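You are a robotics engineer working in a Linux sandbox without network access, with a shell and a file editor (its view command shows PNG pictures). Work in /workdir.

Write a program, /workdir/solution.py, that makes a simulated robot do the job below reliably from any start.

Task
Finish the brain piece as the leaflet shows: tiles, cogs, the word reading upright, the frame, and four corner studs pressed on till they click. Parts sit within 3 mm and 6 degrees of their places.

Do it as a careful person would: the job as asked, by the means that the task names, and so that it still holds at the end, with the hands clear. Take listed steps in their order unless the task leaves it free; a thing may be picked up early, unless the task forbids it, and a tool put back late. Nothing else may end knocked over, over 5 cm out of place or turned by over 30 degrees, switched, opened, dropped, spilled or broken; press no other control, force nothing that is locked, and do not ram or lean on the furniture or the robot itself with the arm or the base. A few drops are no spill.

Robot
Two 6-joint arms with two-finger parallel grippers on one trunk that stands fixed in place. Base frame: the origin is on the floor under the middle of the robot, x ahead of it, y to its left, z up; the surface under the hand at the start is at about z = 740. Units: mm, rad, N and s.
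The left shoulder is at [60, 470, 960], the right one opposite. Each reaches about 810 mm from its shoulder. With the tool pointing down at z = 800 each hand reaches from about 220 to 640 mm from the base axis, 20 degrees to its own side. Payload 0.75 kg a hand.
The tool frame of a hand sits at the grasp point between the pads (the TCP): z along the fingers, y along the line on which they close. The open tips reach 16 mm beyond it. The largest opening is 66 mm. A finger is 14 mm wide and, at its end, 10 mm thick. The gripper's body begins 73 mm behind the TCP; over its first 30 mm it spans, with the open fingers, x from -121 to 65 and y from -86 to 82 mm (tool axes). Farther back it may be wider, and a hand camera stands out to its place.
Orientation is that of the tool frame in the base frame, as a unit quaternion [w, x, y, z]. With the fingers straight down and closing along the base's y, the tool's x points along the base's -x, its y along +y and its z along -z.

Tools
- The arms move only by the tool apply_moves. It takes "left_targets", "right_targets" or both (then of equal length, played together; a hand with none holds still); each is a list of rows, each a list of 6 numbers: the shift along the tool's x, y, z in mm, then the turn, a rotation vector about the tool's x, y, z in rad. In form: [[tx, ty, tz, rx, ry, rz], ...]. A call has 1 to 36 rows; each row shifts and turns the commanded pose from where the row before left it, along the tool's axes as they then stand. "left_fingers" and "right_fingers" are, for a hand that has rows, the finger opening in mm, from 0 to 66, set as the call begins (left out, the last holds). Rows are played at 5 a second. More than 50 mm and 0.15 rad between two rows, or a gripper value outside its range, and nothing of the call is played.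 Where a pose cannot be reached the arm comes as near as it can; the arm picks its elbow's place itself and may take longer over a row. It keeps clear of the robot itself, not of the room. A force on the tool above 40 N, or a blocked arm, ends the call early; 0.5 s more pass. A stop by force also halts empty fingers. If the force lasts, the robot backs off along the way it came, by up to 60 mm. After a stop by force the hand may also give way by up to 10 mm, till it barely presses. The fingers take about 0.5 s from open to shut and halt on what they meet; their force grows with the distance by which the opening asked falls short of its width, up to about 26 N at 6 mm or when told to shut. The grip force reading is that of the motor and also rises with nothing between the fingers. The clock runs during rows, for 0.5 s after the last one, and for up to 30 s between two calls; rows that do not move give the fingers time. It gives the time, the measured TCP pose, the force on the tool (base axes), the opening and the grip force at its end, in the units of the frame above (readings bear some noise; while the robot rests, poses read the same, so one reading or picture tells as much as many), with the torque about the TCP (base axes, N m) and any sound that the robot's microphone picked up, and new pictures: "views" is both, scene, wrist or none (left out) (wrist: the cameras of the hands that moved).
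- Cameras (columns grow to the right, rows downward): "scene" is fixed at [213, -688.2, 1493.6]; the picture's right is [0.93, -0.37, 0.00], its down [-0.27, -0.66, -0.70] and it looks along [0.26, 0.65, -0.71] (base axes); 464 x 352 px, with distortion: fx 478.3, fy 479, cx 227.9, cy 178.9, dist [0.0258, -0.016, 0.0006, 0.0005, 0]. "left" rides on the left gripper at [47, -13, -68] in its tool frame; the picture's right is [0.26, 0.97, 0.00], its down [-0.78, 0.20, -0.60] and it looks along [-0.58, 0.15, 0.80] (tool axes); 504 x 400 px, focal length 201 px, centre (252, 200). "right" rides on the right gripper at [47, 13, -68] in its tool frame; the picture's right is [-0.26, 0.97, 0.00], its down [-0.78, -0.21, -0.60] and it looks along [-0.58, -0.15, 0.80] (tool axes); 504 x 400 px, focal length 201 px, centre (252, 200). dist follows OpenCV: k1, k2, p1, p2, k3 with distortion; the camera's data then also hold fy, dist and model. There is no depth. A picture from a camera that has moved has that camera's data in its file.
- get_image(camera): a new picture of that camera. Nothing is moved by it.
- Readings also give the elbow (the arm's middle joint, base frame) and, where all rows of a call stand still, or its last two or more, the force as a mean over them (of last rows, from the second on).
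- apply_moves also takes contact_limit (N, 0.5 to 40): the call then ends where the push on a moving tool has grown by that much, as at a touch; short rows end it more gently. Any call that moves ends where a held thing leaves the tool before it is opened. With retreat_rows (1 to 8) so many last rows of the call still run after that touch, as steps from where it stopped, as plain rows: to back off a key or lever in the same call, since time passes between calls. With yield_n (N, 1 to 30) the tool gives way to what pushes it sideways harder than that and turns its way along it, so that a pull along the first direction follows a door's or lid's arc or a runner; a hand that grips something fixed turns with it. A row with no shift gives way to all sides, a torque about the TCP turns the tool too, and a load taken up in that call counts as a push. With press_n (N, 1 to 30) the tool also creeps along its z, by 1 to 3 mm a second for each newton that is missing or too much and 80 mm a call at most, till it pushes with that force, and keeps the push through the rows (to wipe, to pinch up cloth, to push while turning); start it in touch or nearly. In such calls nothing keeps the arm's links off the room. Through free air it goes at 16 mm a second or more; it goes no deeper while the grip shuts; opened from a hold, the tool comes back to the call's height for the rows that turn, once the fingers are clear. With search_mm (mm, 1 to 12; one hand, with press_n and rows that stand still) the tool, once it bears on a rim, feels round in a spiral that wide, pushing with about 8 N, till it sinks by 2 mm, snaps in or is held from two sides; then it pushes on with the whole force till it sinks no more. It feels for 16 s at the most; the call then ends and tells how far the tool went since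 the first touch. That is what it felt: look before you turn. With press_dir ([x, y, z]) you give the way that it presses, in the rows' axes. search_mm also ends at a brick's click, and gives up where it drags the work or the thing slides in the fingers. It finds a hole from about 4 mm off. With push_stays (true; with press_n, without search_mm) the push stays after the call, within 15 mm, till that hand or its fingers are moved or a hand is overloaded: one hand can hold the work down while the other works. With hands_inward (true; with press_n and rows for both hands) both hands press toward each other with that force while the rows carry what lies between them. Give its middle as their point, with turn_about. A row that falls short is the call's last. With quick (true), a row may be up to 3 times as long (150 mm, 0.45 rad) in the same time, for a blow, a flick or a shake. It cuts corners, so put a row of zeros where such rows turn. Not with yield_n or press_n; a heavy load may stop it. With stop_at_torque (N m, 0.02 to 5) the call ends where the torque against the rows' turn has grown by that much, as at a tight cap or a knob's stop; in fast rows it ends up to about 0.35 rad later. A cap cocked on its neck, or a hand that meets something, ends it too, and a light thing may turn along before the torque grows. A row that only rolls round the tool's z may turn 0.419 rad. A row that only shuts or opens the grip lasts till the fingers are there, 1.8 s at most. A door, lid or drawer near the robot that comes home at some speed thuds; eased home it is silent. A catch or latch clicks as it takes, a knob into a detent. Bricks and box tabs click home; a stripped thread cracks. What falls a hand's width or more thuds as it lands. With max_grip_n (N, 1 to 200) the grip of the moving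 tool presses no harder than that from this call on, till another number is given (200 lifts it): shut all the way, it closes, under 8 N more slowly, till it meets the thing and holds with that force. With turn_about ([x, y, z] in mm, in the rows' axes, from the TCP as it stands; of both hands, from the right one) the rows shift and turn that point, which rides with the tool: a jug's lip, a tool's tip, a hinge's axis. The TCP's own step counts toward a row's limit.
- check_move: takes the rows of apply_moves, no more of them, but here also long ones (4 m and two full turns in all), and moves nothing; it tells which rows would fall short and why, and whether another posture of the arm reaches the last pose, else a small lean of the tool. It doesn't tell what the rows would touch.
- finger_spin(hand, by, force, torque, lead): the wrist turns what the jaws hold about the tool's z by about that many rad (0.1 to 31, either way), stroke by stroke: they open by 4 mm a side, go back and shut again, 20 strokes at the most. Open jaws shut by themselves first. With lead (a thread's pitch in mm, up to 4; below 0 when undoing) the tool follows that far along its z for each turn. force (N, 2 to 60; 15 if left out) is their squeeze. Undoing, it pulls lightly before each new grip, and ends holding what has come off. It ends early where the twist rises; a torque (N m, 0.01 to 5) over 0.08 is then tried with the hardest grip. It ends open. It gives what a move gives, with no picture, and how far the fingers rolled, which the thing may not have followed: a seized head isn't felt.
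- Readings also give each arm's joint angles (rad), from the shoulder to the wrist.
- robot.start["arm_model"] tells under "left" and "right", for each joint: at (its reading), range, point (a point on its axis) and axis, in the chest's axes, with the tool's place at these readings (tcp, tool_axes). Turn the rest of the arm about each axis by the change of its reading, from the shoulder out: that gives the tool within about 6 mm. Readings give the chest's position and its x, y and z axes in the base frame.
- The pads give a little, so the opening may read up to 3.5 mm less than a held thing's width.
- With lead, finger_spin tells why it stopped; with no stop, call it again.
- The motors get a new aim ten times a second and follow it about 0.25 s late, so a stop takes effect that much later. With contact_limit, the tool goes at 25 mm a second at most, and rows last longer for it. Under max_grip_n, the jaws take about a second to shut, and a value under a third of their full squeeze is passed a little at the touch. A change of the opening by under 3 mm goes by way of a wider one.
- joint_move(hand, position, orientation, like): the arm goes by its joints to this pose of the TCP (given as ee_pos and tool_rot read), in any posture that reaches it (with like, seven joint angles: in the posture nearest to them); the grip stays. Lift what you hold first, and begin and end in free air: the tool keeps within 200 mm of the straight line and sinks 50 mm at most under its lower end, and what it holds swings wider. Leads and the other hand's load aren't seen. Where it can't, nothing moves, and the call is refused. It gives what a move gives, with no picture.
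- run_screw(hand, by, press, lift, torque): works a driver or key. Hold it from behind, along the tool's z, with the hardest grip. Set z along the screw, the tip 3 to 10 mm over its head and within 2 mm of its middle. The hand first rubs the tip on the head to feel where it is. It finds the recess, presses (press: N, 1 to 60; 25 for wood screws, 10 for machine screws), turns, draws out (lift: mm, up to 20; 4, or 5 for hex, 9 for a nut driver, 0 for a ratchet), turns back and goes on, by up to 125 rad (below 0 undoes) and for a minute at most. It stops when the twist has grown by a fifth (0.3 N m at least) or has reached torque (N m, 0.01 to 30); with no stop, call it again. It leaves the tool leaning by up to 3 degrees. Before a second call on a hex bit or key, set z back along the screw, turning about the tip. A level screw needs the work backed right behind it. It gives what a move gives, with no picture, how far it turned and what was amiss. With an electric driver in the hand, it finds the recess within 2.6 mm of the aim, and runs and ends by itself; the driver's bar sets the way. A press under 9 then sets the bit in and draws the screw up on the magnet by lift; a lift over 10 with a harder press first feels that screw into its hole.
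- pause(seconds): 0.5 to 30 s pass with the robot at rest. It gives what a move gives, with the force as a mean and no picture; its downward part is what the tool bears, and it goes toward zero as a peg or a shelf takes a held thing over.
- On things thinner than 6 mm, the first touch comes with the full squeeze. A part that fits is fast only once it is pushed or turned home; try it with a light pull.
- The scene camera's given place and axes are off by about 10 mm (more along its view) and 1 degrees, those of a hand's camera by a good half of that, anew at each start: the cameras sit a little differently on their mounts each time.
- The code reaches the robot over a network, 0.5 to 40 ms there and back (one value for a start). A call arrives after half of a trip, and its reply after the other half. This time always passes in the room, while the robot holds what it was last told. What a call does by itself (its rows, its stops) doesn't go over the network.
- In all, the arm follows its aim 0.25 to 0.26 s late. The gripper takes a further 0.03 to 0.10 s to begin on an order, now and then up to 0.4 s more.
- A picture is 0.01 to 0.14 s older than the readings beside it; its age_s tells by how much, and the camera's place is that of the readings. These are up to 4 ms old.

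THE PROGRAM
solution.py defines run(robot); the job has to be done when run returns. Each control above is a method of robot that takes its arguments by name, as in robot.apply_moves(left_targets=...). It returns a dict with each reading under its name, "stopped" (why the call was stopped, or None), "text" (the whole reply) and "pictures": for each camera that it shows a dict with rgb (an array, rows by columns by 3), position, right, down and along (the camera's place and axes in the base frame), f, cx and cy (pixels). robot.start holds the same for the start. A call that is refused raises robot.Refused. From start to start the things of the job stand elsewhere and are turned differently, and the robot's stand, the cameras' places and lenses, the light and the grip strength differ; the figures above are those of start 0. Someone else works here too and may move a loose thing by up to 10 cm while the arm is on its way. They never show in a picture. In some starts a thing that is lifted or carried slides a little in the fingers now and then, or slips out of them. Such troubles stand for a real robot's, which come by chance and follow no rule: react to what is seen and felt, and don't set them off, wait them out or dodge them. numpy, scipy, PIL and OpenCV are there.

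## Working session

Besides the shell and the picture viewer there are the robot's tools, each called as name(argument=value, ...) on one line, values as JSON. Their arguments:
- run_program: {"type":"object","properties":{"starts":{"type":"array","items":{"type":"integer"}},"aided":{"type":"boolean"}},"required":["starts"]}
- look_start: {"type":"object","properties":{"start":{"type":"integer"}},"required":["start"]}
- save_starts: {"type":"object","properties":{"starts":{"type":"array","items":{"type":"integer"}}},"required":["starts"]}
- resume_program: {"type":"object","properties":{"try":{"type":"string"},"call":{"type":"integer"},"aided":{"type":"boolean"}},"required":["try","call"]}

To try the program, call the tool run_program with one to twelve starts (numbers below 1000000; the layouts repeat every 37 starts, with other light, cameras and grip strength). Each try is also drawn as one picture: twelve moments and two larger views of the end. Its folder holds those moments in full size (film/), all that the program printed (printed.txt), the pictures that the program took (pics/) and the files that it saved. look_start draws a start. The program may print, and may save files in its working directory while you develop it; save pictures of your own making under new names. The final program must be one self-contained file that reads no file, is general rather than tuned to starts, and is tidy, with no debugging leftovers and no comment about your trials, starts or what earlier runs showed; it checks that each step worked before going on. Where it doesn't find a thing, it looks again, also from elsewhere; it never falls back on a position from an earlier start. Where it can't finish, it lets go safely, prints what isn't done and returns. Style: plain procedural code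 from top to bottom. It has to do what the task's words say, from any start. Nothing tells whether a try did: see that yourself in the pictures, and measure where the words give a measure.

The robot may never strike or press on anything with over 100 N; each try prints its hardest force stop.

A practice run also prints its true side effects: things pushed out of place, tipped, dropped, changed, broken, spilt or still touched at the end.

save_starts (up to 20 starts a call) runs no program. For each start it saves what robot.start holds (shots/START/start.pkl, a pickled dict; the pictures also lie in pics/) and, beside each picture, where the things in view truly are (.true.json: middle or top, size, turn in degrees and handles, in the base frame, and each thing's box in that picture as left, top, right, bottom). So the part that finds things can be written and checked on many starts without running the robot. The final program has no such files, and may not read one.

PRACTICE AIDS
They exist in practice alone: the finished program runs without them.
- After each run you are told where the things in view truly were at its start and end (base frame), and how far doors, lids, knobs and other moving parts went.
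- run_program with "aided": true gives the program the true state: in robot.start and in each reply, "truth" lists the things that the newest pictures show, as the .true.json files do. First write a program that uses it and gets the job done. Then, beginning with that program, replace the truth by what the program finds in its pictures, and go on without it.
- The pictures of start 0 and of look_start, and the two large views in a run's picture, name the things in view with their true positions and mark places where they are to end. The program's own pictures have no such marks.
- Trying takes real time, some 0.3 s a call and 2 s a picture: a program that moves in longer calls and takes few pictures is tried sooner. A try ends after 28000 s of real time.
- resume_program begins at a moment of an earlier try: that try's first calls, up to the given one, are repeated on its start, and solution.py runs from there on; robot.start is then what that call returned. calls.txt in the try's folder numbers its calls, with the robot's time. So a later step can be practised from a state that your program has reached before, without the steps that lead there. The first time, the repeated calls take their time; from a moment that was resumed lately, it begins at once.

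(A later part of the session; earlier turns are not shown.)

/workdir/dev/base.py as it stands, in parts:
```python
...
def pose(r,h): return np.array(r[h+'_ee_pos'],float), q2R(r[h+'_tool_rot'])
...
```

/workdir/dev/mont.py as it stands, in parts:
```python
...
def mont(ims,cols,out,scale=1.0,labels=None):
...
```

run_program(starts=[5,9,22], aided=true)

```text
start 5: the program ran to its end; ended at 150 s after 123 calls; force stops 0; side effects: none; picture: runs/005_start5/film.png
truly, at the start (base frame, mm): mounted brain panel middle [452.0, -50.0, 764.0], turned -90.0 degrees; teal flower tile middle [575.0, 71.0, 754.0], turned -78.0 degrees; red flower tile middle [497.0, -258.0, 754.0], turned 142.0 degrees; large cog middle [343.0, 279.0, 750.0], turned -143.0 degrees; small cog middle [299.0, -51.0, 744.0], turned 1.0 degrees; word block middle [516.0, 123.0, 753.0], turned -7.0 degrees; teal frame bar middle [506.0, 245.0, 755.0], turned -4.0 degrees; red frame bar middle [557.0, -295.0, 755.0], turned -90.0 degrees; teal frame bar middle [540.0, 322.0, 755.0], turned -177.0 degrees; red frame bar middle [615.0, -295.0, 755.0], turned -90.0 degrees; corner stud middle [431.0, -183.0, 754.0], turned -61.0 degrees; corner stud middle [435.0, 156.0, 754.0], turned -46.0 degrees; corner stud middle [325.0, -260.0, 751.0], turned 60.0 degrees; corner stud middle [456.0, -250.0, 754.0], turned 84.0 degrees; gray project board middle [492.0, -50.0, 743.0], turned -90.0 degrees
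truly, at the end (base frame, mm): mounted brain panel middle [452.0, -50.0, 764.0], turned -90.0 degrees; teal flower tile middle [575.0, 71.0, 754.0], turned -78.0 degrees; large cog middle [343.0, 279.0, 750.0], turned -143.0 degrees; small cog middle [299.0, -51.0, 744.0], turned 1.0 degrees; word block middle [516.0, 123.0, 753.0], turned -7.0 degrees; teal frame bar middle [506.0, 245.0, 755.0], turned -4.0 degrees; red frame bar middle [557.0, -295.0, 755.0], turned -90.0 degrees; teal frame bar middle [540.0, 322.0, 755.0], turned -177.0 degrees; red frame bar middle [615.0, -295.0, 755.0], turned -90.0 degrees; corner stud middle [431.0, -183.0, 754.0], turned -61.0 degrees; corner stud middle [435.0, 156.0, 754.0], turned -46.0 degrees; corner stud middle [325.0, -260.0, 751.0], turned 60.0 degrees; gray project board middle [492.0, -50.0, 743.0], turned -90.0 degrees; brain piece leaflet middle [767.0, -50.0, 873.0], turned -91.0 degrees
-1.47  1.64 -0.15] None t 122.8 F [-0.9, -1.3, -8.9] w 66.0 0.1 real 1.8
102 step right [452. -60. 834.] err [ -4.8  -3.3 -17. ] [-1.32  1.58 -0.15] None t 123.5 F [-1.2, -0.9, -5.1] w 66.0 0.0 real 0.8
103 step right [452. -60. 830.] err [ -3.2  -1.8 -12. ] [-0.89  1.14 -0.15] None t 124.2 F [8.2, 8.7, -3.4] w 66.0 0.1 real 1.7
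104 step right [452. -60. 826.] err [-1.9 -0.5 -7.4] [-0.49  0.8  -0.1 ] None t 124.9 F [6.1, 7.0, -1.4] w 66.0 0.1 real 0.8
105 step right [452. -60. 822.] err [-0.8  0.6 -3.3] [-0.21  0.43 -0.11] None t 125.6 F [8.7, 9.4, 1.7] w 66.0 0.0 real 1.6
106 step right [452. -60. 818.] err [-0.8  0.8 -0.5] [ 0.    0.26 -0.17] None t 126.3 F [8.1, 8.5, 1.8] w 66.0 0.0 real 0.6
107 step right [452. -60. 814.] err [0.2 1.8 3.8] [ 0.39 -0.07 -0.16] None t 127.1 F [2.5, 2.5, 3.7] w 66.0 0.1 real 1.8
108 step right [452. -60. 810.] err [1.2 3.  7.3] [ 0.64 -0.35 -0.12] None t 127.8 F [2.6, 2.7, 5.9] w 66.0 0.0 real 1.0
109 step right [452. -60. 806.] err [1.2 3.  7.7] [ 0.64 -0.35 -0.12] None t 128.5 F [2.6, 4.5, 6.2] w 66.0 0.1 real 1.5
110 step right [452. -60. 802.] err [1.4 3.1 7.1] [ 0.64 -0.35 -0.12] None t 129.2 F [2.9, 2.9, 5.9] w 66.0 0.0 real 0.8
111 step right [452. -60. 798.] err [1.4 3.3 7.1] [ 0.64 -0.35 -0.12] None t 129.9 F [2.5, 2.1, 5.8] w 66.0 0.1 real 1.8
112 step right [452. -60. 794.] err [1.7 3.5 7.9] [ 0.64 -0.35 -0.12] None t 130.7 F [2.3, 3.7, 5.4] w 66.0 0.2 real 0.7
113 step right [452. -60. 790.] err [1.8 3.5 7.7] [ 0.64 -0.35 -0.12] None t 131.4 F [3.0, 2.2, 4.9] w 66.0 0.1 real 1.6
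114 step right [452. -60. 794.] err [1.6 3.3 3.4] [ 0.58 -0.24 -0.16] None t 132.1 F [-2.0, -2.0, 2.2] w 66.0 0.0 real 0.6
115 step right [452. -60. 798.] err [ 0.5  2.1 -0.9] [ 0.24 -0.01 -0.17] None t 132.8 F [2.2, 1.2, 0.5] w 66.0 0.0 real 1.5
116 step right [452. -60. 802.] err [-0.3  1.  -5.4] [-0.01  0.25 -0.06] None t 133.5 F [2.8, 3.6, -2.2] w 66.0 0.1 real 0.7
117 step right [452. -60. 806.] err [-1.8 -0.1 -9.7] [-0.4   0.59 -0.11] None t 134.2 F [3.7, 3.6, -4.7] w 66.0 0.1 real 1.4
118 step right [452. -60. 810.] err [ -2.8  -1.3 -14.3] [-0.69  0.97 -0.1 ] None t 135.0 F [7.9, 6.7, -5.9] w 66.0 0.1 real 0.6
119 step right [452. -60. 814.] err [ -4.   -2.8 -18.3] [-1.04  1.2  -0.16] None t 135.7 F [5.1, 5.0, -7.5] w 66.0 0.1 real 1.4
pause [ -3.6  -2.1 -17.1] [6.1, 4.4, -7.5]
pause [ -3.1  -1.9 -15.9] [5.3, 6.1, -6.8]
pause [ -3.1  -1.9 -14.8] [6.1, 6.3, -6.2]
pause [ -2.9  -1.7 -13.9] [4.6, 4.9, -6.0]
wall 1797839506.3240745

start 9: the program ran to its end; ended at 161 s after 123 calls; force stops 0; side effects: none; picture: runs/005_start9/film.png
truly, at the start (base frame, mm): mounted brain panel middle [452.0, 0.0, 764.0], turned -90.0 degrees; teal flower tile middle [461.0, 446.0, 748.0], turned 133.0 degrees; red flower tile middle [340.0, -131.0, 754.0], turned -87.0 degrees; large cog middle [535.0, 144.0, 750.0], turned -155.0 degrees; small cog middle [397.0, -180.0, 750.0], turned -94.0 degrees; word block middle [307.0, 107.0, 748.0], turned -99.0 degrees; teal frame bar middle [489.0, 280.0, 755.0], turned 176.0 degrees; red frame bar middle [529.0, -286.0, 755.0], turned -90.0 degrees; teal frame bar middle [443.0, 369.0, 755.0], turned -168.0 degrees; red frame bar middle [615.0, -245.0, 755.0], turned -90.0 degrees; corner stud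 middle [605.0, 110.0, 754.0], turned 19.0 degrees; corner stud middle [312.0, 171.0, 748.0], turned 81.0 degrees; corner stud middle [356.0, -303.0, 754.0], turned 38.0 degrees; corner stud middle [295.0, -218.0, 748.0], turned -144.0 degrees; gray project board middle [492.0, 0.0, 743.0], turned -90.0 degrees
truly, at the end (base frame, mm): mounted brain panel middle [452.0, 0.0, 764.0], turned -90.0 degrees; red flower tile middle [340.0, -131.0, 754.0], turned -87.0 degrees; large cog middle [535.0, 144.0, 750.0], turned -155.0 degrees; small cog middle [397.0, -180.0, 750.0], turned -94.0 degrees; word block middle [307.0, 107.0, 748.0], turned -99.0 degrees; teal frame bar middle [489.0, 280.0, 755.0], turned 176.0 degrees; red frame bar middle [529.0, -286.0, 755.0], turned -90.0 degrees; red frame bar middle [615.0, -245.0, 755.0], turned -90.0 degrees; corner stud middle [605.0, 110.0, 754.0], turned 19.0 degrees; corner stud middle [312.0, 171.0, 748.0], turned 81.0 degrees; corner stud middle [356.0, -303.0, 754.0], turned 38.0 degrees; corner stud middle [295.0, -218.0, 748.0], turned -144.0 degrees; gray project board middle [492.0, 0.0, 743.0], turned -90.0 degrees; brain piece leaflet middle [762.0, 0.0, 873.0], turned -90.0 degrees
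 -0.2 ] None t 133.7 F [0.1, -0.4, -7.8] w 65.8 0.0 real 1.4
102 step right [452. -10. 834.] err [ -2.9  -4.2 -19.1] [-1.64  1.48 -0.19] None t 134.4 F [7.9, 8.5, -4.8] w 65.8 0.1 real 0.7
103 step right [452. -10. 830.] err [ -2.2  -3.5 -14.4] [-1.39  1.22 -0.2 ] None t 135.2 F [0.9, 0.1, -3.5] w 65.8 0.1 real 1.7
104 step right [452. -10. 826.] err [-0.6 -1.7 -9.8] [-0.94  0.78 -0.15] None t 135.9 F [8.7, 9.8, -0.4] w 65.8 0.0 real 0.6
105 step right [452. -10. 822.] err [ 0.2 -0.2 -5.4] [-0.54  0.45 -0.1 ] None t 136.7 F [11.5, 13.5, 0.3] w 65.8 0.1 real 1.6
106 step right [452. -10. 818.] err [ 1.   0.7 -1.1] [-0.18  0.25 -0.2 ] None t 137.4 F [7.3, 9.8, 1.9] w 65.8 0.1 real 0.7
107 step right [452. -10. 814.] err [1.4 1.3 2.3] [-0.08  0.04 -0.21] None t 138.2 F [7.6, 8.3, 4.3] w 65.8 0.0 real 1.6
108 step right [452. -10. 810.] err [2.1 2.  5.8] [ 0.32 -0.29 -0.16] None t 138.9 F [7.2, 6.2, 5.7] w 65.8 0.0 real 0.6
109 step right [452. -10. 806.] err [1.8 2.  7.9] [ 0.42 -0.24 -0.15] None t 139.7 F [4.5, 5.0, 5.5] w 65.8 0.0 real 1.6
110 step right [452. -10. 802.] err [1.7 1.8 7.2] [ 0.31 -0.3  -0.06] None t 140.4 F [1.5, 2.1, 5.5] w 65.8 0.1 real 0.7
111 step right [452. -10. 798.] err [1.8 1.9 6.3] [ 0.26 -0.19 -0.05] None t 141.2 F [0.1, 0.9, 4.5] w 65.8 0.1 real 1.6
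112 step right [452. -10. 794.] err [2.3 2.6 6.7] [ 0.46 -0.35 -0.05] None t 141.9 F [4.7, 5.0, 4.7] w 65.8 0.1 real 0.7
113 step right [452. -10. 790.] err [2.3 2.5 7.6] [ 0.46 -0.35 -0.05] None t 142.7 F [5.4, 4.8, 5.5] w 65.8 0.1 real 1.4
114 step right [452. -10. 794.] err [2.  2.3 3.2] [ 0.31 -0.3  -0.06] None t 143.4 F [-1.7, -2.2, 2.7] w 65.8 0.1 real 0.7
115 step right [452. -10. 798.] err [ 1.3  1.3 -1.5] [ 0.01  0.07 -0.05] None t 144.2 F [1.2, 0.2, 0.8] w 65.8 0.1 real 1.5
116 step right [452. -10. 802.] err [ 0.1 -0.2 -6. ] [-0.49  0.35 -0.11] None t 144.9 F [-3.5, -3.5, -1.1] w 65.8 0.2 real 0.7
117 step right [452. -10. 806.] err [ -1.1  -1.1 -10.4] [-0.75  0.61 -0.  ] None t 145.6 F [-4.3, -7.0, -2.3] w 65.8 0.0 real 1.6
118 step right [452. -10. 810.] err [ -1.9  -2.1 -14.4] [-1.15  0.94 -0.05] None t 146.4 F [-0.6, -0.6, -4.4] w 65.8 0.0 real 0.5
119 step right [452. -10. 814.] err [ -2.8  -3.4 -18.8] [-1.4   1.2  -0.04] None t 147.1 F [-1.4, -3.0, -6.8] w 65.8 0.1 real 1.4
pause [ -2.4  -2.7 -17. ] [-0.1, 0.6, -5.2]
pause [ -2.1  -2.2 -15.6] [1.4, 2.7, -5.1]
pause [ -2.   -2.  -14.4] [3.4, 4.0, -4.0]
pause [ -1.6  -1.7 -13.7] [3.5, 3.4, -3.3]
wall 1797839524.2158587

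start 22: the program ran to its end; ended at 155 s after 123 calls; force stops 0; side effects: none; picture: runs/005_start22/film.png
truly, at the start (base frame, mm): mounted brain panel middle [402.0, 47.0, 764.0], turned -179.0 degrees; teal flower tile middle [591.0, 168.0, 754.0], turned -42.0 degrees; red flower tile middle [375.0, -174.0, 754.0], turned 170.0 degrees; large cog middle [389.0, 410.0, 750.0], turned 158.0 degrees; small cog middle [701.0, -217.0, 744.0], turned -29.0 degrees; word block middle [434.0, 208.0, 753.0], turned -175.0 degrees; teal frame bar middle [508.0, 325.0, 755.0], turned -3.0 degrees; red frame bar middle [494.0, -288.0, 755.0], turned 99.0 degrees; teal frame bar middle [432.0, 260.0, 755.0], turned -175.0 degrees; red frame bar middle [588.0, -74.0, 755.0], turned 94.0 degrees; corner stud middle [538.0, 177.0, 754.0], turned 148.0 degrees; corner stud middle [508.0, 418.0, 754.0], turned -30.0 degrees; corner stud middle [328.0, -277.0, 754.0], turned 174.0 degrees; corner stud middle [567.0, 57.0, 754.0], turned 43.0 degrees; gray project board middle [471.0, 31.0, 743.0], turned -89.0 degrees
truly, at the end (base frame, mm): mounted brain panel middle [402.0, 47.0, 764.0], turned -179.0 degrees; teal flower tile middle [591.0, 168.0, 754.0], turned -42.0 degrees; red flower tile middle [375.0, -174.0, 754.0], turned 170.0 degrees; small cog middle [701.0, -217.0, 744.0], turned -29.0 degrees; word block middle [434.0, 208.0, 753.0], turned -175.0 degrees; teal frame bar middle [508.0, 325.0, 755.0], turned -3.0 degrees; red frame bar middle [494.0, -288.0, 755.0], turned 99.0 degrees; teal frame bar middle [432.0, 260.0, 755.0], turned -175.0 degrees; red frame bar middle [588.0, -74.0, 755.0], turned 94.0 degrees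; corner stud middle [538.0, 177.0, 754.0], turned 148.0 degrees; corner stud middle [508.0, 418.0, 754.0], turned -30.0 degrees; corner stud middle [328.0, -277.0, 754.0], turned 174.0 degrees; corner stud middle [567.0, 57.0, 754.0], turned 43.0 degrees; gray project board middle [471.0, 31.0, 743.0], turned -89.0 degrees; brain piece leaflet middle [760.0, 50.0, 873.0], turned -88.0 degrees
17 -0.07] None t 127.9 F [2.8, 4.0, -7.1] w 66.0 0.1 real 1.5
102 step right [402.  37. 834.] err [ -2.1  -3.4 -15.4] [-1.41  1.12 -0.07] None t 128.6 F [-1.0, -2.0, -3.4] w 66.0 0.1 real 0.7
103 step right [402.  37. 830.] err [ -0.9  -1.7 -10.7] [-0.93  0.72 -0.12] None t 129.3 F [9.7, 11.3, -1.2] w 66.0 0.1 real 1.5
104 step right [402.  37. 826.] err [ 0.  -0.4 -5.9] [-0.51  0.42 -0.07] None t 130.0 F [10.6, 14.6, 0.7] w 66.0 0.0 real 0.7
105 step right [402.  37. 822.] err [ 0.4  0.2 -2.9] [-0.3   0.27 -0.07] None t 130.7 F [10.5, 13.7, 2.1] w 66.0 0.1 real 1.4
106 step right [402.  37. 818.] err [0.9 1.  1.2] [ 0.06  0.07 -0.06] None t 131.4 F [5.8, 8.9, 2.6] w 66.0 0.1 real 0.7
107 step right [402.  37. 814.] err [1.8 2.2 5.2] [ 0.33 -0.19 -0.02] None t 132.2 F [7.3, 9.1, 4.1] w 66.0 0.1 real 1.6
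108 step right [402.  37. 810.] err [1.4 1.9 6.8] [ 0.48 -0.23 -0.01] None t 132.9 F [6.4, 8.3, 5.0] w 66.0 0.1 real 0.6
109 step right [402.  37. 806.] err [1.8 2.2 8.5] [ 0.65 -0.27 -0.11] None t 133.6 F [5.0, 7.3, 4.8] w 66.0 0.0 real 1.7
110 step right [402.  37. 802.] err [1.7 2.3 8.6] [ 0.65 -0.27 -0.11] None t 134.3 F [3.9, 6.1, 4.7] w 66.0 0.1 real 0.6
111 step right [402.  37. 798.] err [1.6 1.6 5.7] [ 0.43 -0.13 -0.01] None t 135.0 F [-1.9, -4.6, 4.5] w 66.0 0.0 real 1.4
112 step right [402.  37. 794.] err [1.3 1.6 5.7] [ 0.28 -0.09 -0.01] None t 135.7 F [-3.2, -5.7, 3.9] w 66.0 0.0 real 0.6
113 step right [402.  37. 790.] err [1.4 2.  6.2] [ 0.28 -0.09 -0.01] None t 136.4 F [-3.1, -4.1, 4.0] w 66.0 0.0 real 1.2
114 step right [402.  37. 794.] err [1.3 1.9 2. ] [ 0.28 -0.09 -0.01] None t 137.2 F [1.9, 3.1, 1.9] w 66.0 0.0 real 0.6
115 step right [402.  37. 798.] err [ 0.6  1.  -2.5] [ 0.01  0.17 -0.06] None t 137.9 F [4.5, 5.3, 0.2] w 66.0 0.1 real 1.3
116 step right [402.  37. 802.] err [-0.1 -0.2 -7. ] [-0.35  0.37 -0.06] None t 138.7 F [3.3, 5.7, -2.2] w 66.0 0.0 real 0.6
117 step right [402.  37. 806.] err [ -1.3  -1.8 -11.3] [-0.83  0.78 -0.11] None t 139.4 F [-2.7, -5.3, -3.4] w 66.0 0.1 real 1.4
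118 step right [402.  37. 810.] err [ -2.2  -3.  -15.5] [-1.15  0.86 -0.02] None t 140.1 F [-0.5, -1.2, -4.6] w 66.0 0.1 real 0.6
119 step right [402.  37. 814.] err [ -2.9  -4.  -19.4] [-1.41  1.12 -0.07] None t 140.8 F [2.4, 2.5, -7.0] w 66.0 0.0 real 1.5
pause [ -2.7  -3.2 -17.8] [3.4, 4.2, -6.2]
pause [ -2.5  -2.9 -16.4] [4.3, 5.2, -4.7]
pause [ -2.4  -2.3 -15.4] [3.6, 5.7, -5.0]
pause [ -2.2  -2.2 -14.3] [4.4, 6.6, -4.1]
wall 1797839509.594414
```

```bash
cd /workdir; grep wall runs/005_*/printed.txt; cat > dev/kin.py <<'E'
import numpy as np
from scipy.spatial.transform import Rotation as Rot
SH={'left':np.array([60,470,960.]),'right':np.array([60,-470,960.])}
def Rx(a): c,s=np.cos(a),np.sin(a); return np.array([[1,0,0],[0,c,-s],[0,s,c]])
def Ry(a): c,s=np.cos(a),np.sin(a); return np.array([[c,0,s],[0,1,0],[-s,0,c]])
def Rz(a): c,s=np.cos(a),np.sin(a); return np.array([[c,-s,0],[s,c,0],[0,0,1]])
LT=199.7
# q: azimuth, shoulder, elbow, roll, pitch, roll  (right-arm sign conventions)
def fk(h,q):
    A=Rz(q[0])@Ry(q[1]); e=SH[h]+A@[60,0,300]
    B=A@Ry(q[2]); w=e+B@[300,0,0]
    C=B@Rx(q[3])@Ry(q[4])@Rx(q[5])
    return w+C[:,0]*LT, C@np.array([[0,0,1],[0,1,0],[-1,0,0.]])
def ik(h,p,R):
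    w=p-LT*R[:,2]-SH[h]; d=np.linalg.norm(w); L1=np.hypot(60,300); o=np.arctan2(60,300)
    az=np.arctan2(w[1],w[0]); el=np.arcsin(w[2]/d)
    a=np.arccos(np.clip((L1**2+d*d-300**2)/(2*L1*d),-1,1)); b=np.arccos(np.clip((L1**2+300**2-d*d)/(2*L1*300),-1,1))
    q1=np.pi/2-el-a-o; q2=np.pi/2-b+o
    B=Rz(az)@Ry(q1+q2); M=B.T@R@np.array([[0,0,1],[0,1,0],[-1,0,0.]]).T
    return np.array([az,q1,q2,np.arctan2(M[1,0],-M[2,0]),np.arccos(np.clip(M[0,0],-1,1)),np.arctan2(M[0,1],M[0,2])])
def readq(r,h):
    j=np.array(r[h+'_joint angles']); s=-1 if h=='left' else 1
    return np.array([s*j[0],j[1],j[3]-np.pi/2,s*j[4],j[5],s*j[6]])
E
cat > dev/an1.py <<'E'
import pickle,sys,numpy as np
sys.path.insert(0,'dev'); from kin import *; from base import pose
np.set_printoptions(suppress=True,linewidth=200,precision=1)
L=pickle.load(open(sys.argv[1]+'/log.pkl','rb'))
for i,(k,a,r) in enumerate(L):
    if k=='start': continue
    h=a['h']; p,R=pose(r,h); q=readq(r,h); pf,Rf=fk(h,q); qc=ik(h,a['p'],a['R']); qm=ik(h,p,R)
    if a['tag']=='cal' or (a['tag'] in('step','pause') and i%2): print(i,h[0],a['tag'],'fkerr',pf-p,'q',np.round(np.degrees(q)),'cmd-q mrad',(qc-q)*1000)
E
python3 dev/an1.py runs/005_start5
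```

```text
runs/005_start22/printed.txt:wall 1797839343.8268418
runs/005_start22/printed.txt:wall 1797839509.594414
runs/005_start5/printed.txt:wall 1797839345.4606135
runs/005_start5/printed.txt:wall 1797839506.3240745
runs/005_start9/printed.txt:wall 1797839343.8328881
runs/005_start9/printed.txt:wall 1797839524.2158587
8 l cal fkerr [-0.  -0.3 -0.1] q [-42.  41. -30. -20.  58.  47.] cmd-q mrad [ -6.3  15.4 -13.6   0.7  -0.    1.1]
9 l cal fkerr [-0.3 -0.5 -0.1] q [-57.  41. -40.   9.  83. -56.] cmd-q mrad [-1.6  4.7  1.9  1.6 -2.  -8.2]
10 l cal fkerr [-0.4 -0.5 -0.3] q [-64.  39. -30.  25.  67. -61.] cmd-q mrad [ -3.  -43.8  26.    9.6 -19.5  -5.7]
11 l cal fkerr [ 0.1 -0.7 -0.2] q [-54.  47. -34.  -1.  73.  18.] cmd-q mrad [ 5.2  8.8 -6.  -0.9  3.2  7.4]
12 l cal fkerr [-0.1 -0.7  0.3] q [-52.  42. -31.   7.  70. -30.] cmd-q mrad [  4.6 -34.7   4.9   7.2  -3.9 -11.6]
13 l cal fkerr [ 0.3 -0.2 -0.4] q [-54.  42. -24.  16.  63. -59.] cmd-q mrad [ -1.7 -15.8  18.    2.1 -12.7  -6.3]
14 l cal fkerr [ 0.1 -0.3 -0.3] q [-56.  37. -21.  10.  65. -45.] cmd-q mrad [ -1.8 -37.3  12.3  -4.7   2.7   6.1]
15 l cal fkerr [ 0.2  0.  -0.4] q [-52.  52. -43.   0.  84.  -2.] cmd-q mrad [ 4.1  7.7 -3.2 -3.5 -0.4  5.6]
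16 l cal fkerr [ 0.2 -0.3 -0.7] q [-41.  50. -39. -27.  74.  82.] cmd-q mrad [ 3.7  8.9 -9.8 -3.1  6.1  4.4]
17 l cal fkerr [-0.2 -0.1 -0.7] q [-52.  52. -44.  -8.  72.  41.] cmd-q mrad [-2.2  8.4 -9.1  8.5  3.7 -7.9]
18 l cal fkerr [-0.2 -0.3 -0.1] q [-51.  52. -43.  -6.  68.  24.] cmd-q mrad [  5.2  -8.4   9.2   3.4 -12.4  -3.9]
19 l cal fkerr [0.2 0.1 0.1] q [-40.  52. -50. -13.  72.  37.] cmd-q mrad [  4.4 -39.9  22.   -3.8 -16.6   7.7]
20 l cal fkerr [-0.1 -0.  -0.8] q [-50.  52. -49. -19.  77.  60.] cmd-q mrad [ -3.  -15.5  19.4  -3.1 -12.4   8.8]
21 l cal fkerr [ 0.8 -0.3 -0. ] q [-53.  47. -34.   3.  73. -37.] cmd-q mrad [-3.2  4.7  3.8  0.5 -5.4 -7.3]
22 l cal fkerr [ 0.  -0.1 -0.5] q [-50.  44. -36.  13.  67. -36.] cmd-q mrad [ -0.5 -42.2   0.1   7.7 -12.   -7.8]
23 l cal fkerr [ 0.2 -0.5 -0.1] q [-52.  39. -14.   6.  42. -14.] cmd-q mrad [ -4.4 -37.   15.6   3.  -15.3  -2.2]
30 r cal fkerr [ 0.4 -0.1 -0.1] q [ 42.  40. -21.  -3.  75. -33.] cmd-q mrad [  6.2  18.6 -21.8 -10.7  13.7   2.5]
31 r cal fkerr [-0.3  0.2 -0.3] q [ 45.  41. -38.   2.  93.  18.] cmd-q mrad [  4.   11.4 -13.1  -2.5   4.6  10.3]
32 r cal fkerr [0.1 0.7 0.2] q [ 50.  29. -10. -12.  55.  34.] cmd-q mrad [  3.8 -34.5  12.5 -12.1  -8.8   9.6]
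33 r cal fkerr [0.6 0.3 0.4] q [ 52.  54. -45.  -3.  67.  13.] cmd-q mrad [ 4.5 10.9 -6.8 -0.5  0.2 -5.1]
34 r cal fkerr [0.4 0.2 0.1] q [ 51.  38. -21.  -6.  54.  16.] cmd-q mrad [ -2.1 -38.8  23.8  -6.9 -17.1  10.2]
35 r cal fkerr [ 0.8  0.  -0.1] q [ 42.  30.   4.  14.  50. -59.] cmd-q mrad [ -0.7 -30.7   9.4  -4.7   3.3  -0.8]
36 r cal fkerr [ 0.5  0.3 -0.3] q [ 51.  43. -36.   0.  84.   0.] cmd-q mrad [ 3.4  9.  -2.4 -2.9  0.4  6.3]
37 r cal fkerr [ 0.7  0.1 -0.4] q [ 51.  40. -18.   1.  38.  -1.] cmd-q mrad [  5.4 -33.5  11.4  -6.8 -20.3   5.9]
38 r cal fkerr [-0.1  0.5  0.1] q [ 51.  48. -45.   4.  81. -42.] cmd-q mrad [ 3.1  9.2 -5.1 -2.6  6.1 -3.3]
39 r cal fkerr [ 0.7 -0.1 -0.4] q [ 39.  41. -35.  17.  78. -66.] cmd-q mrad [  0.2 -44.2  23.6   3.9  -6.1  -6.8]
40 r cal fkerr [ 0.5 -0.3 -0.5] q [ 47.  45. -34. -23.  63.  59.] cmd-q mrad [ 3.3  5.  -4.5 -8.6  3.5  6.4]
41 r cal fkerr [-0.2  0.2 -0.6] q [ 52.  49. -39.  -3.  73.  23.] cmd-q mrad [ 3.2  2.7  3.3 -2.2  0.6 -3.1]
42 r cal fkerr [ 0.2 -0.1 -0.6] q [ 43.  30. -17.   1.  78. -63.] cmd-q mrad [  0.  -29.4   6.8  -6.1   5.8  -8.2]
43 r cal fkerr [ 0.3  0.2 -0.2] q [ 48.  36. -13.   3.  60. -24.] cmd-q mrad [ 2.8 10.6  7.9 -4.2 -7.   8.6]
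44 r cal fkerr [-0.3  1.  -0.1] q [ 50.  50. -35. -12.  68.  63.] cmd-q mrad [  1.    8.9  -5.7 -10.5   4.4   7.2]
45 r cal fkerr [-0.2  0.3 -0.2] q [ 48.  50. -27. -21.  54.  56.] cmd-q mrad [ -1.7 -40.3  14.2 -14.1 -11.9  -2.4]
47 r step fkerr [ 0.3 -0.1 -0.4] q [ 46.  42. -17.   0.  49.   0.] cmd-q mrad [ -2.2   7.1  14.5  -2.  -11.8  -3. ]
49 r step fkerr [ 0.2  0.1 -0.3] q [ 46.  43. -17.   0.  49.   0.] cmd-q mrad [-2.2  7.1 -4.7 -2.   1.4 -3. ]
51 r step fkerr [-0.1  0.3 -0.3] q [ 46.  43. -18.   0.  50.   0.] cmd-q mrad [-2.2  8.2 -5.1 -2.   1.7 -3. ]
53 r step fkerr [-0.2  0.2 -0.2] q [ 46.  44. -19.   0.  50.   0.] cmd-q mrad [-2.2  9.5 -6.9 -2.   2.2 -3. ]
55 r step fkerr [0.1 0.3 0.1] q [ 46.  44. -19.   0.  50.   0.] cmd-q mrad [-2.2 -0.8 10.9 -2.  -7.3 -3. ]
57 r step fkerr [0.  0.5 0.3] q [ 46.  44. -18.   0.  50.   0.] cmd-q mrad [ -2.2 -10.9  13.3  -2.   -7.6  -3. ]
59 r step fkerr [ 0.   0.4 -0.1] q [ 46.  44. -17.   0.  49.   0.] cmd-q mrad [ -2.2 -20.9  12.5  -2.   -7.8  -3. ]
61 r step fkerr [-0.1  0.4 -0.5] q [ 46.  44. -16.   0.  48.   0.] cmd-q mrad [ -2.2 -30.7  14.3  -2.   -6.8  -3. ]
63 r step fkerr [0.3 0.3 0.2] q [ 46.  44. -15.   0.  48.   0.] cmd-q mrad [ -2.2 -38.4  13.8  -2.   -6.7  -3. ]
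65 r step fkerr [-0.   0.5  0.4] q [ 46.  43. -14.   0.  47.   0.] cmd-q mrad [ -2.2 -36.9  13.1  -2.   -8.4  -3. ]
67 r step fkerr [-0.3  0.3  0.2] q [ 46.  43. -14.   0.  47.   0.] cmd-q mrad [ -2.2 -24.4  -5.2  -2.    0.3  -3. ]
69 r step fkerr [-0.2  0.4 -0.3] q [ 46.  43. -15.   0.  48.   0.] cmd-q mrad [ -2.2 -14.7  -2.7  -2.    0.2  -3. ]
71 r step fkerr [-0.1  0.8  0. ] q [ 46.  43. -16.   0.  48.   0.] cmd-q mrad [-2.2 -4.9 -4.5 -2.   2.2 -3. ]
73 r step fkerr [-0.   0.7 -0.1] q [ 47.  43. -16.   0.  48.   0.] cmd-q mrad [ 1.7 -4.8 -1.6 -4.   1.2  2. ]
75 r step fkerr [ 0.   0.3 -0.3] q [ 47.  43. -16.   0.  48.   1.] cmd-q mrad [ 2.5 -4.8 -1.8 -6.   1.3  3.9]
77 r step fkerr [ 0.3 -0.5 -0.6] q [ 47.  43. -16.  -0.  48.   1.] cmd-q mrad [ 3.3 -4.6 -2.  -4.   1.5  3.8]
79 r step fkerr [ 0.3 -0.1 -0.3] q [ 47.  43. -16.  -0.  49.   1.] cmd-q mrad [-2.5 -4.8  0.2 -2.  -0.7 -3.1]
81 r step fkerr [-0.   0.9  0.4] q [ 47.  43. -16.   0.  49.   1.] cmd-q mrad [-3.3 -4.8  2.4 -2.  -0.8 -3. ]
83 r step fkerr [0.1 0.6 0.4] q [ 47.  43. -16.   0.  49.   0.] cmd-q mrad [-4.2 -4.9  2.5 -2.  -0.8 -5. ]
85 r step fkerr [ 0.2 -0.1 -0.9] q [ 46.  43. -16.   0.  49.  -0.] cmd-q mrad [-4.  -6.8  2.4 -1.  -0.8 -5. ]
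87 r step fkerr [ 0.1  0.3 -0.7] q [ 46.  43. -16.   0.  49.  -1.] cmd-q mrad [-2.8 -6.8  2.2 -1.  -0.7 -3.9]
89 r step fkerr [ 0.4 -0.6 -0.8] q [ 45.  43. -16.   0.  49.  -1.] cmd-q mrad [-1.6 -6.6  2.  -1.  -0.5 -3.8]
91 r step fkerr [ 0.9  0.2 -0. ] q [ 45.  43. -16.   0.  49.  -1.] cmd-q mrad [ 2.2 -6.8  4.2 -3.  -0.7  2.1]
93 r step fkerr [ 0.4  0.3 -0.4] q [ 46.  43. -16.   0.  49.  -1.] cmd-q mrad [ 1.  -6.8  4.4 -5.  -0.8  2. ]
95 r step fkerr [ 0.4  0.3 -0.3] q [ 46.  43. -16.   0.  49.  -0.] cmd-q mrad [ 1.8 -6.9  4.5 -5.  -0.8  2. ]
97 r step fkerr [-0.1  0.5 -0.6] q [ 46.  43. -16.   0.  50.   0.] cmd-q mrad [ -0.2 -19.8  -0.5  -5.    1.1   0. ]
99 r step fkerr [ 0.3 -0.1 -0.2] q [ 46.  43. -16.   0.  50.   0.] cmd-q mrad [ -0.2 -30.2  -5.4  -3.    5.4  -2. ]
101 r step fkerr [ 0.7 -0.1 -0.4] q [ 46.  43. -17.   0.  52.   0.] cmd-q mrad [ -0.2 -37.2  -3.   -3.    1.   -2. ]
103 r step fkerr [ 0.5 -0.2 -0.3] q [ 46.  42. -17.   0.  51.   0.] cmd-q mrad [ -0.2 -23.2   3.6  -3.   -6.6  -2. ]
105 r step fkerr [ 0.7  0.1 -0.1] q [ 46.  42. -17.   0.  50.   0.] cmd-q mrad [ -0.2 -10.8   9.5  -3.   -5.9  -2. ]
107 r step fkerr [ 0.5 -0.3 -0.5] q [ 46.  42. -16.   0.  49.   0.] cmd-q mrad [-0.2  2.1  7.5 -3.  -5.8 -2. ]
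109 r step fkerr [ 0.6 -0.3 -0.1] q [ 46.  43. -16.   0.  48.   0.] cmd-q mrad [-0.2  8.5  9.7 -3.  -6.3 -2. ]
111 r step fkerr [ 0.8 -0.2 -0.1] q [ 46.  44. -16.   0.  47.   0.] cmd-q mrad [-0.2  6.2 12.1 -3.  -6.5 -2. ]
113 r step fkerr [ 0.5 -0.3 -0.4] q [ 46.  45. -16.   0.  46.   0.] cmd-q mrad [-0.2  6.4 12.7 -3.  -7.3 -2. ]
115 r step fkerr [ 0.5 -0.3 -0.8] q [ 46.  45. -16.   0.  46.   0.] cmd-q mrad [-0.2 -7.8  8.1 -3.   2.5 -2. ]
117 r step fkerr [ 0.5 -0.5 -0.9] q [ 46.  45. -16.   0.  47.   0.] cmd-q mrad [ -0.2 -21.5   4.7  -3.    2.7  -2. ]
119 r step fkerr [ 0.3 -0.3 -1.1] q [ 46.  45. -16.   0.  48.   0.] cmd-q mrad [ -0.2 -34.9   0.5  -3.    2.2  -2. ]
121 r pause fkerr [ 0.5 -0.   0.5] q [ 46.  44. -16.   0.  48.   0.] cmd-q mrad [ -0.2 -28.9   2.5  -3.    2.2  -2. ]
123 r pause fkerr [ 0.3 -0.3 -1. ] q [ 46.  44. -16.   0.  48.   0.] cmd-q mrad [ -0.2 -27.9   2.5  -3.    1.2  -2. ]
```

```bash
cd /workdir && cat > dev/trk0.py <<'E'
import cv2,numpy as np
from scipy.spatial.transform import Rotation as Rot
F=201.3; C0=np.array([251.5,199.5])
def T(R,p): M=np.eye(4); M[:3,:3]=R; M[:3,3]=p; return M
def inv(M): return T(M[:3,:3].T,-M[:3,:3].T@M[:3,3])
def ap(M,X): return X@M[:3,:3].T+M[:3,3]
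def ex(v): return T(Rot.from_rotvec(v[3:]).as_matrix(),v[:3])
def lg(M): return np.r_[M[:3,3],Rot.from_matrix(M[:3,:3]).as_rotvec()]
def campose(pic): return T(Rot.from_matrix(np.array([pic['right'],pic['down'],pic['along']]).T).as_matrix(),pic['position'])
def px(Xc): return F*Xc[:,:2]/np.maximum(Xc[:,2:],1e-3)+C0
def rect(u0,u1,v0,v1,z,step=3):
    c=np.array([[u0,v0,z],[u1,v0,z],[u1,v1,z],[u0,v1,z]],float); P=[];D=[];I=[]
    for i in range(4):
        a,b=c[i],c[(i+1)%4]; L=np.linalg.norm(b-a); n=max(2,int((L-3)/step)); s=np.linspace(1.5,L-1.5,n)/L
        P.append(a+s[:,None]*(b-a)); D.append(np.tile((b-a)/L,(n,1))); I+= [i]*n
    return np.vstack(P),np.vstack(D),np.array(I)
def normals(M,P,D):
    a=px(ap(M,P)); t=px(ap(M,P+0.1*D))-a; t/=np.linalg.norm(t,axis=1)[:,None]+1e-9
    return a,np.c_[-t[:,1],t[:,0]],t
def search(img,a,n,t,r,pol):
    s=np.arange(-r-1,r+1.01,0.5); prof=0
    for k in(-1,0,1):
        m=(a[:,None]+s[None,:,None]*n[:,None]+k*t[:,None]).astype(np.float32)
        prof=prof+cv2.remap(img,m[...,0],m[...,1],cv2.INTER_CUBIC,borderMode=cv2.BORDER_REPLICATE)/3
    g=prof[:,2:]-prof[:,:-2]; s=s[1:-1]
    mag=np.where(pol[:,None]==0,np.linalg.norm(g,axis=2)/1.73,g.mean(2)*pol[:,None])
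    k=np.argmax((mag*np.exp(-0.5*(s/(r*0.8))**2))[:,1:-1],1)+1; i=np.arange(len(k))
    for _ in range(2):
        k=np.clip(k+(mag[i,k+1]>mag[i,k])-(mag[i,k-1]>np.maximum(mag[i,k],mag[i,k+1]))*1,1,len(s)-2)
    l,c,rr=mag[i,k-1],mag[i,k],mag[i,k+1]
    return s[k]+0.25*np.clip((l-rr)/(l-2*c+rr-1e-6),-1,1),c
def fingermask(pics):
    m=np.max([cv2.GaussianBlur(p['rgb'].max(2),(0,0),1) for p in pics],0)
    return m
E
cat > dev/an2.py <<'E'
import pickle,sys,numpy as np,cv2
sys.path.insert(0,'dev'); from trk0 import *; from mont import mont
ims=[]
for d in ['005_start5','005_start9','005_start22']:
  L=pickle.load(open('runs/'+d+'/log.pkl','rb'))
  for h in ('left','right'):
    pics=[r['pictures'][h] for k,a,r in L if a.get('tag')=='cal' and a['h']==h]
    ims.append(cv2.cvtColor(np.median([p['rgb'] for p in pics],0).astype(np.uint8),cv2.COLOR_RGB2BGR))
    ims.append(cv2.cvtColor(fingermask(pics),cv2.COLOR_GRAY2BGR))
mont([(255*(i/255.)**0.6).astype(np.uint8) for i in ims],4,'dev/a.png',0.9)
E
python3 dev/an2.py
```

```text
(no output)
```

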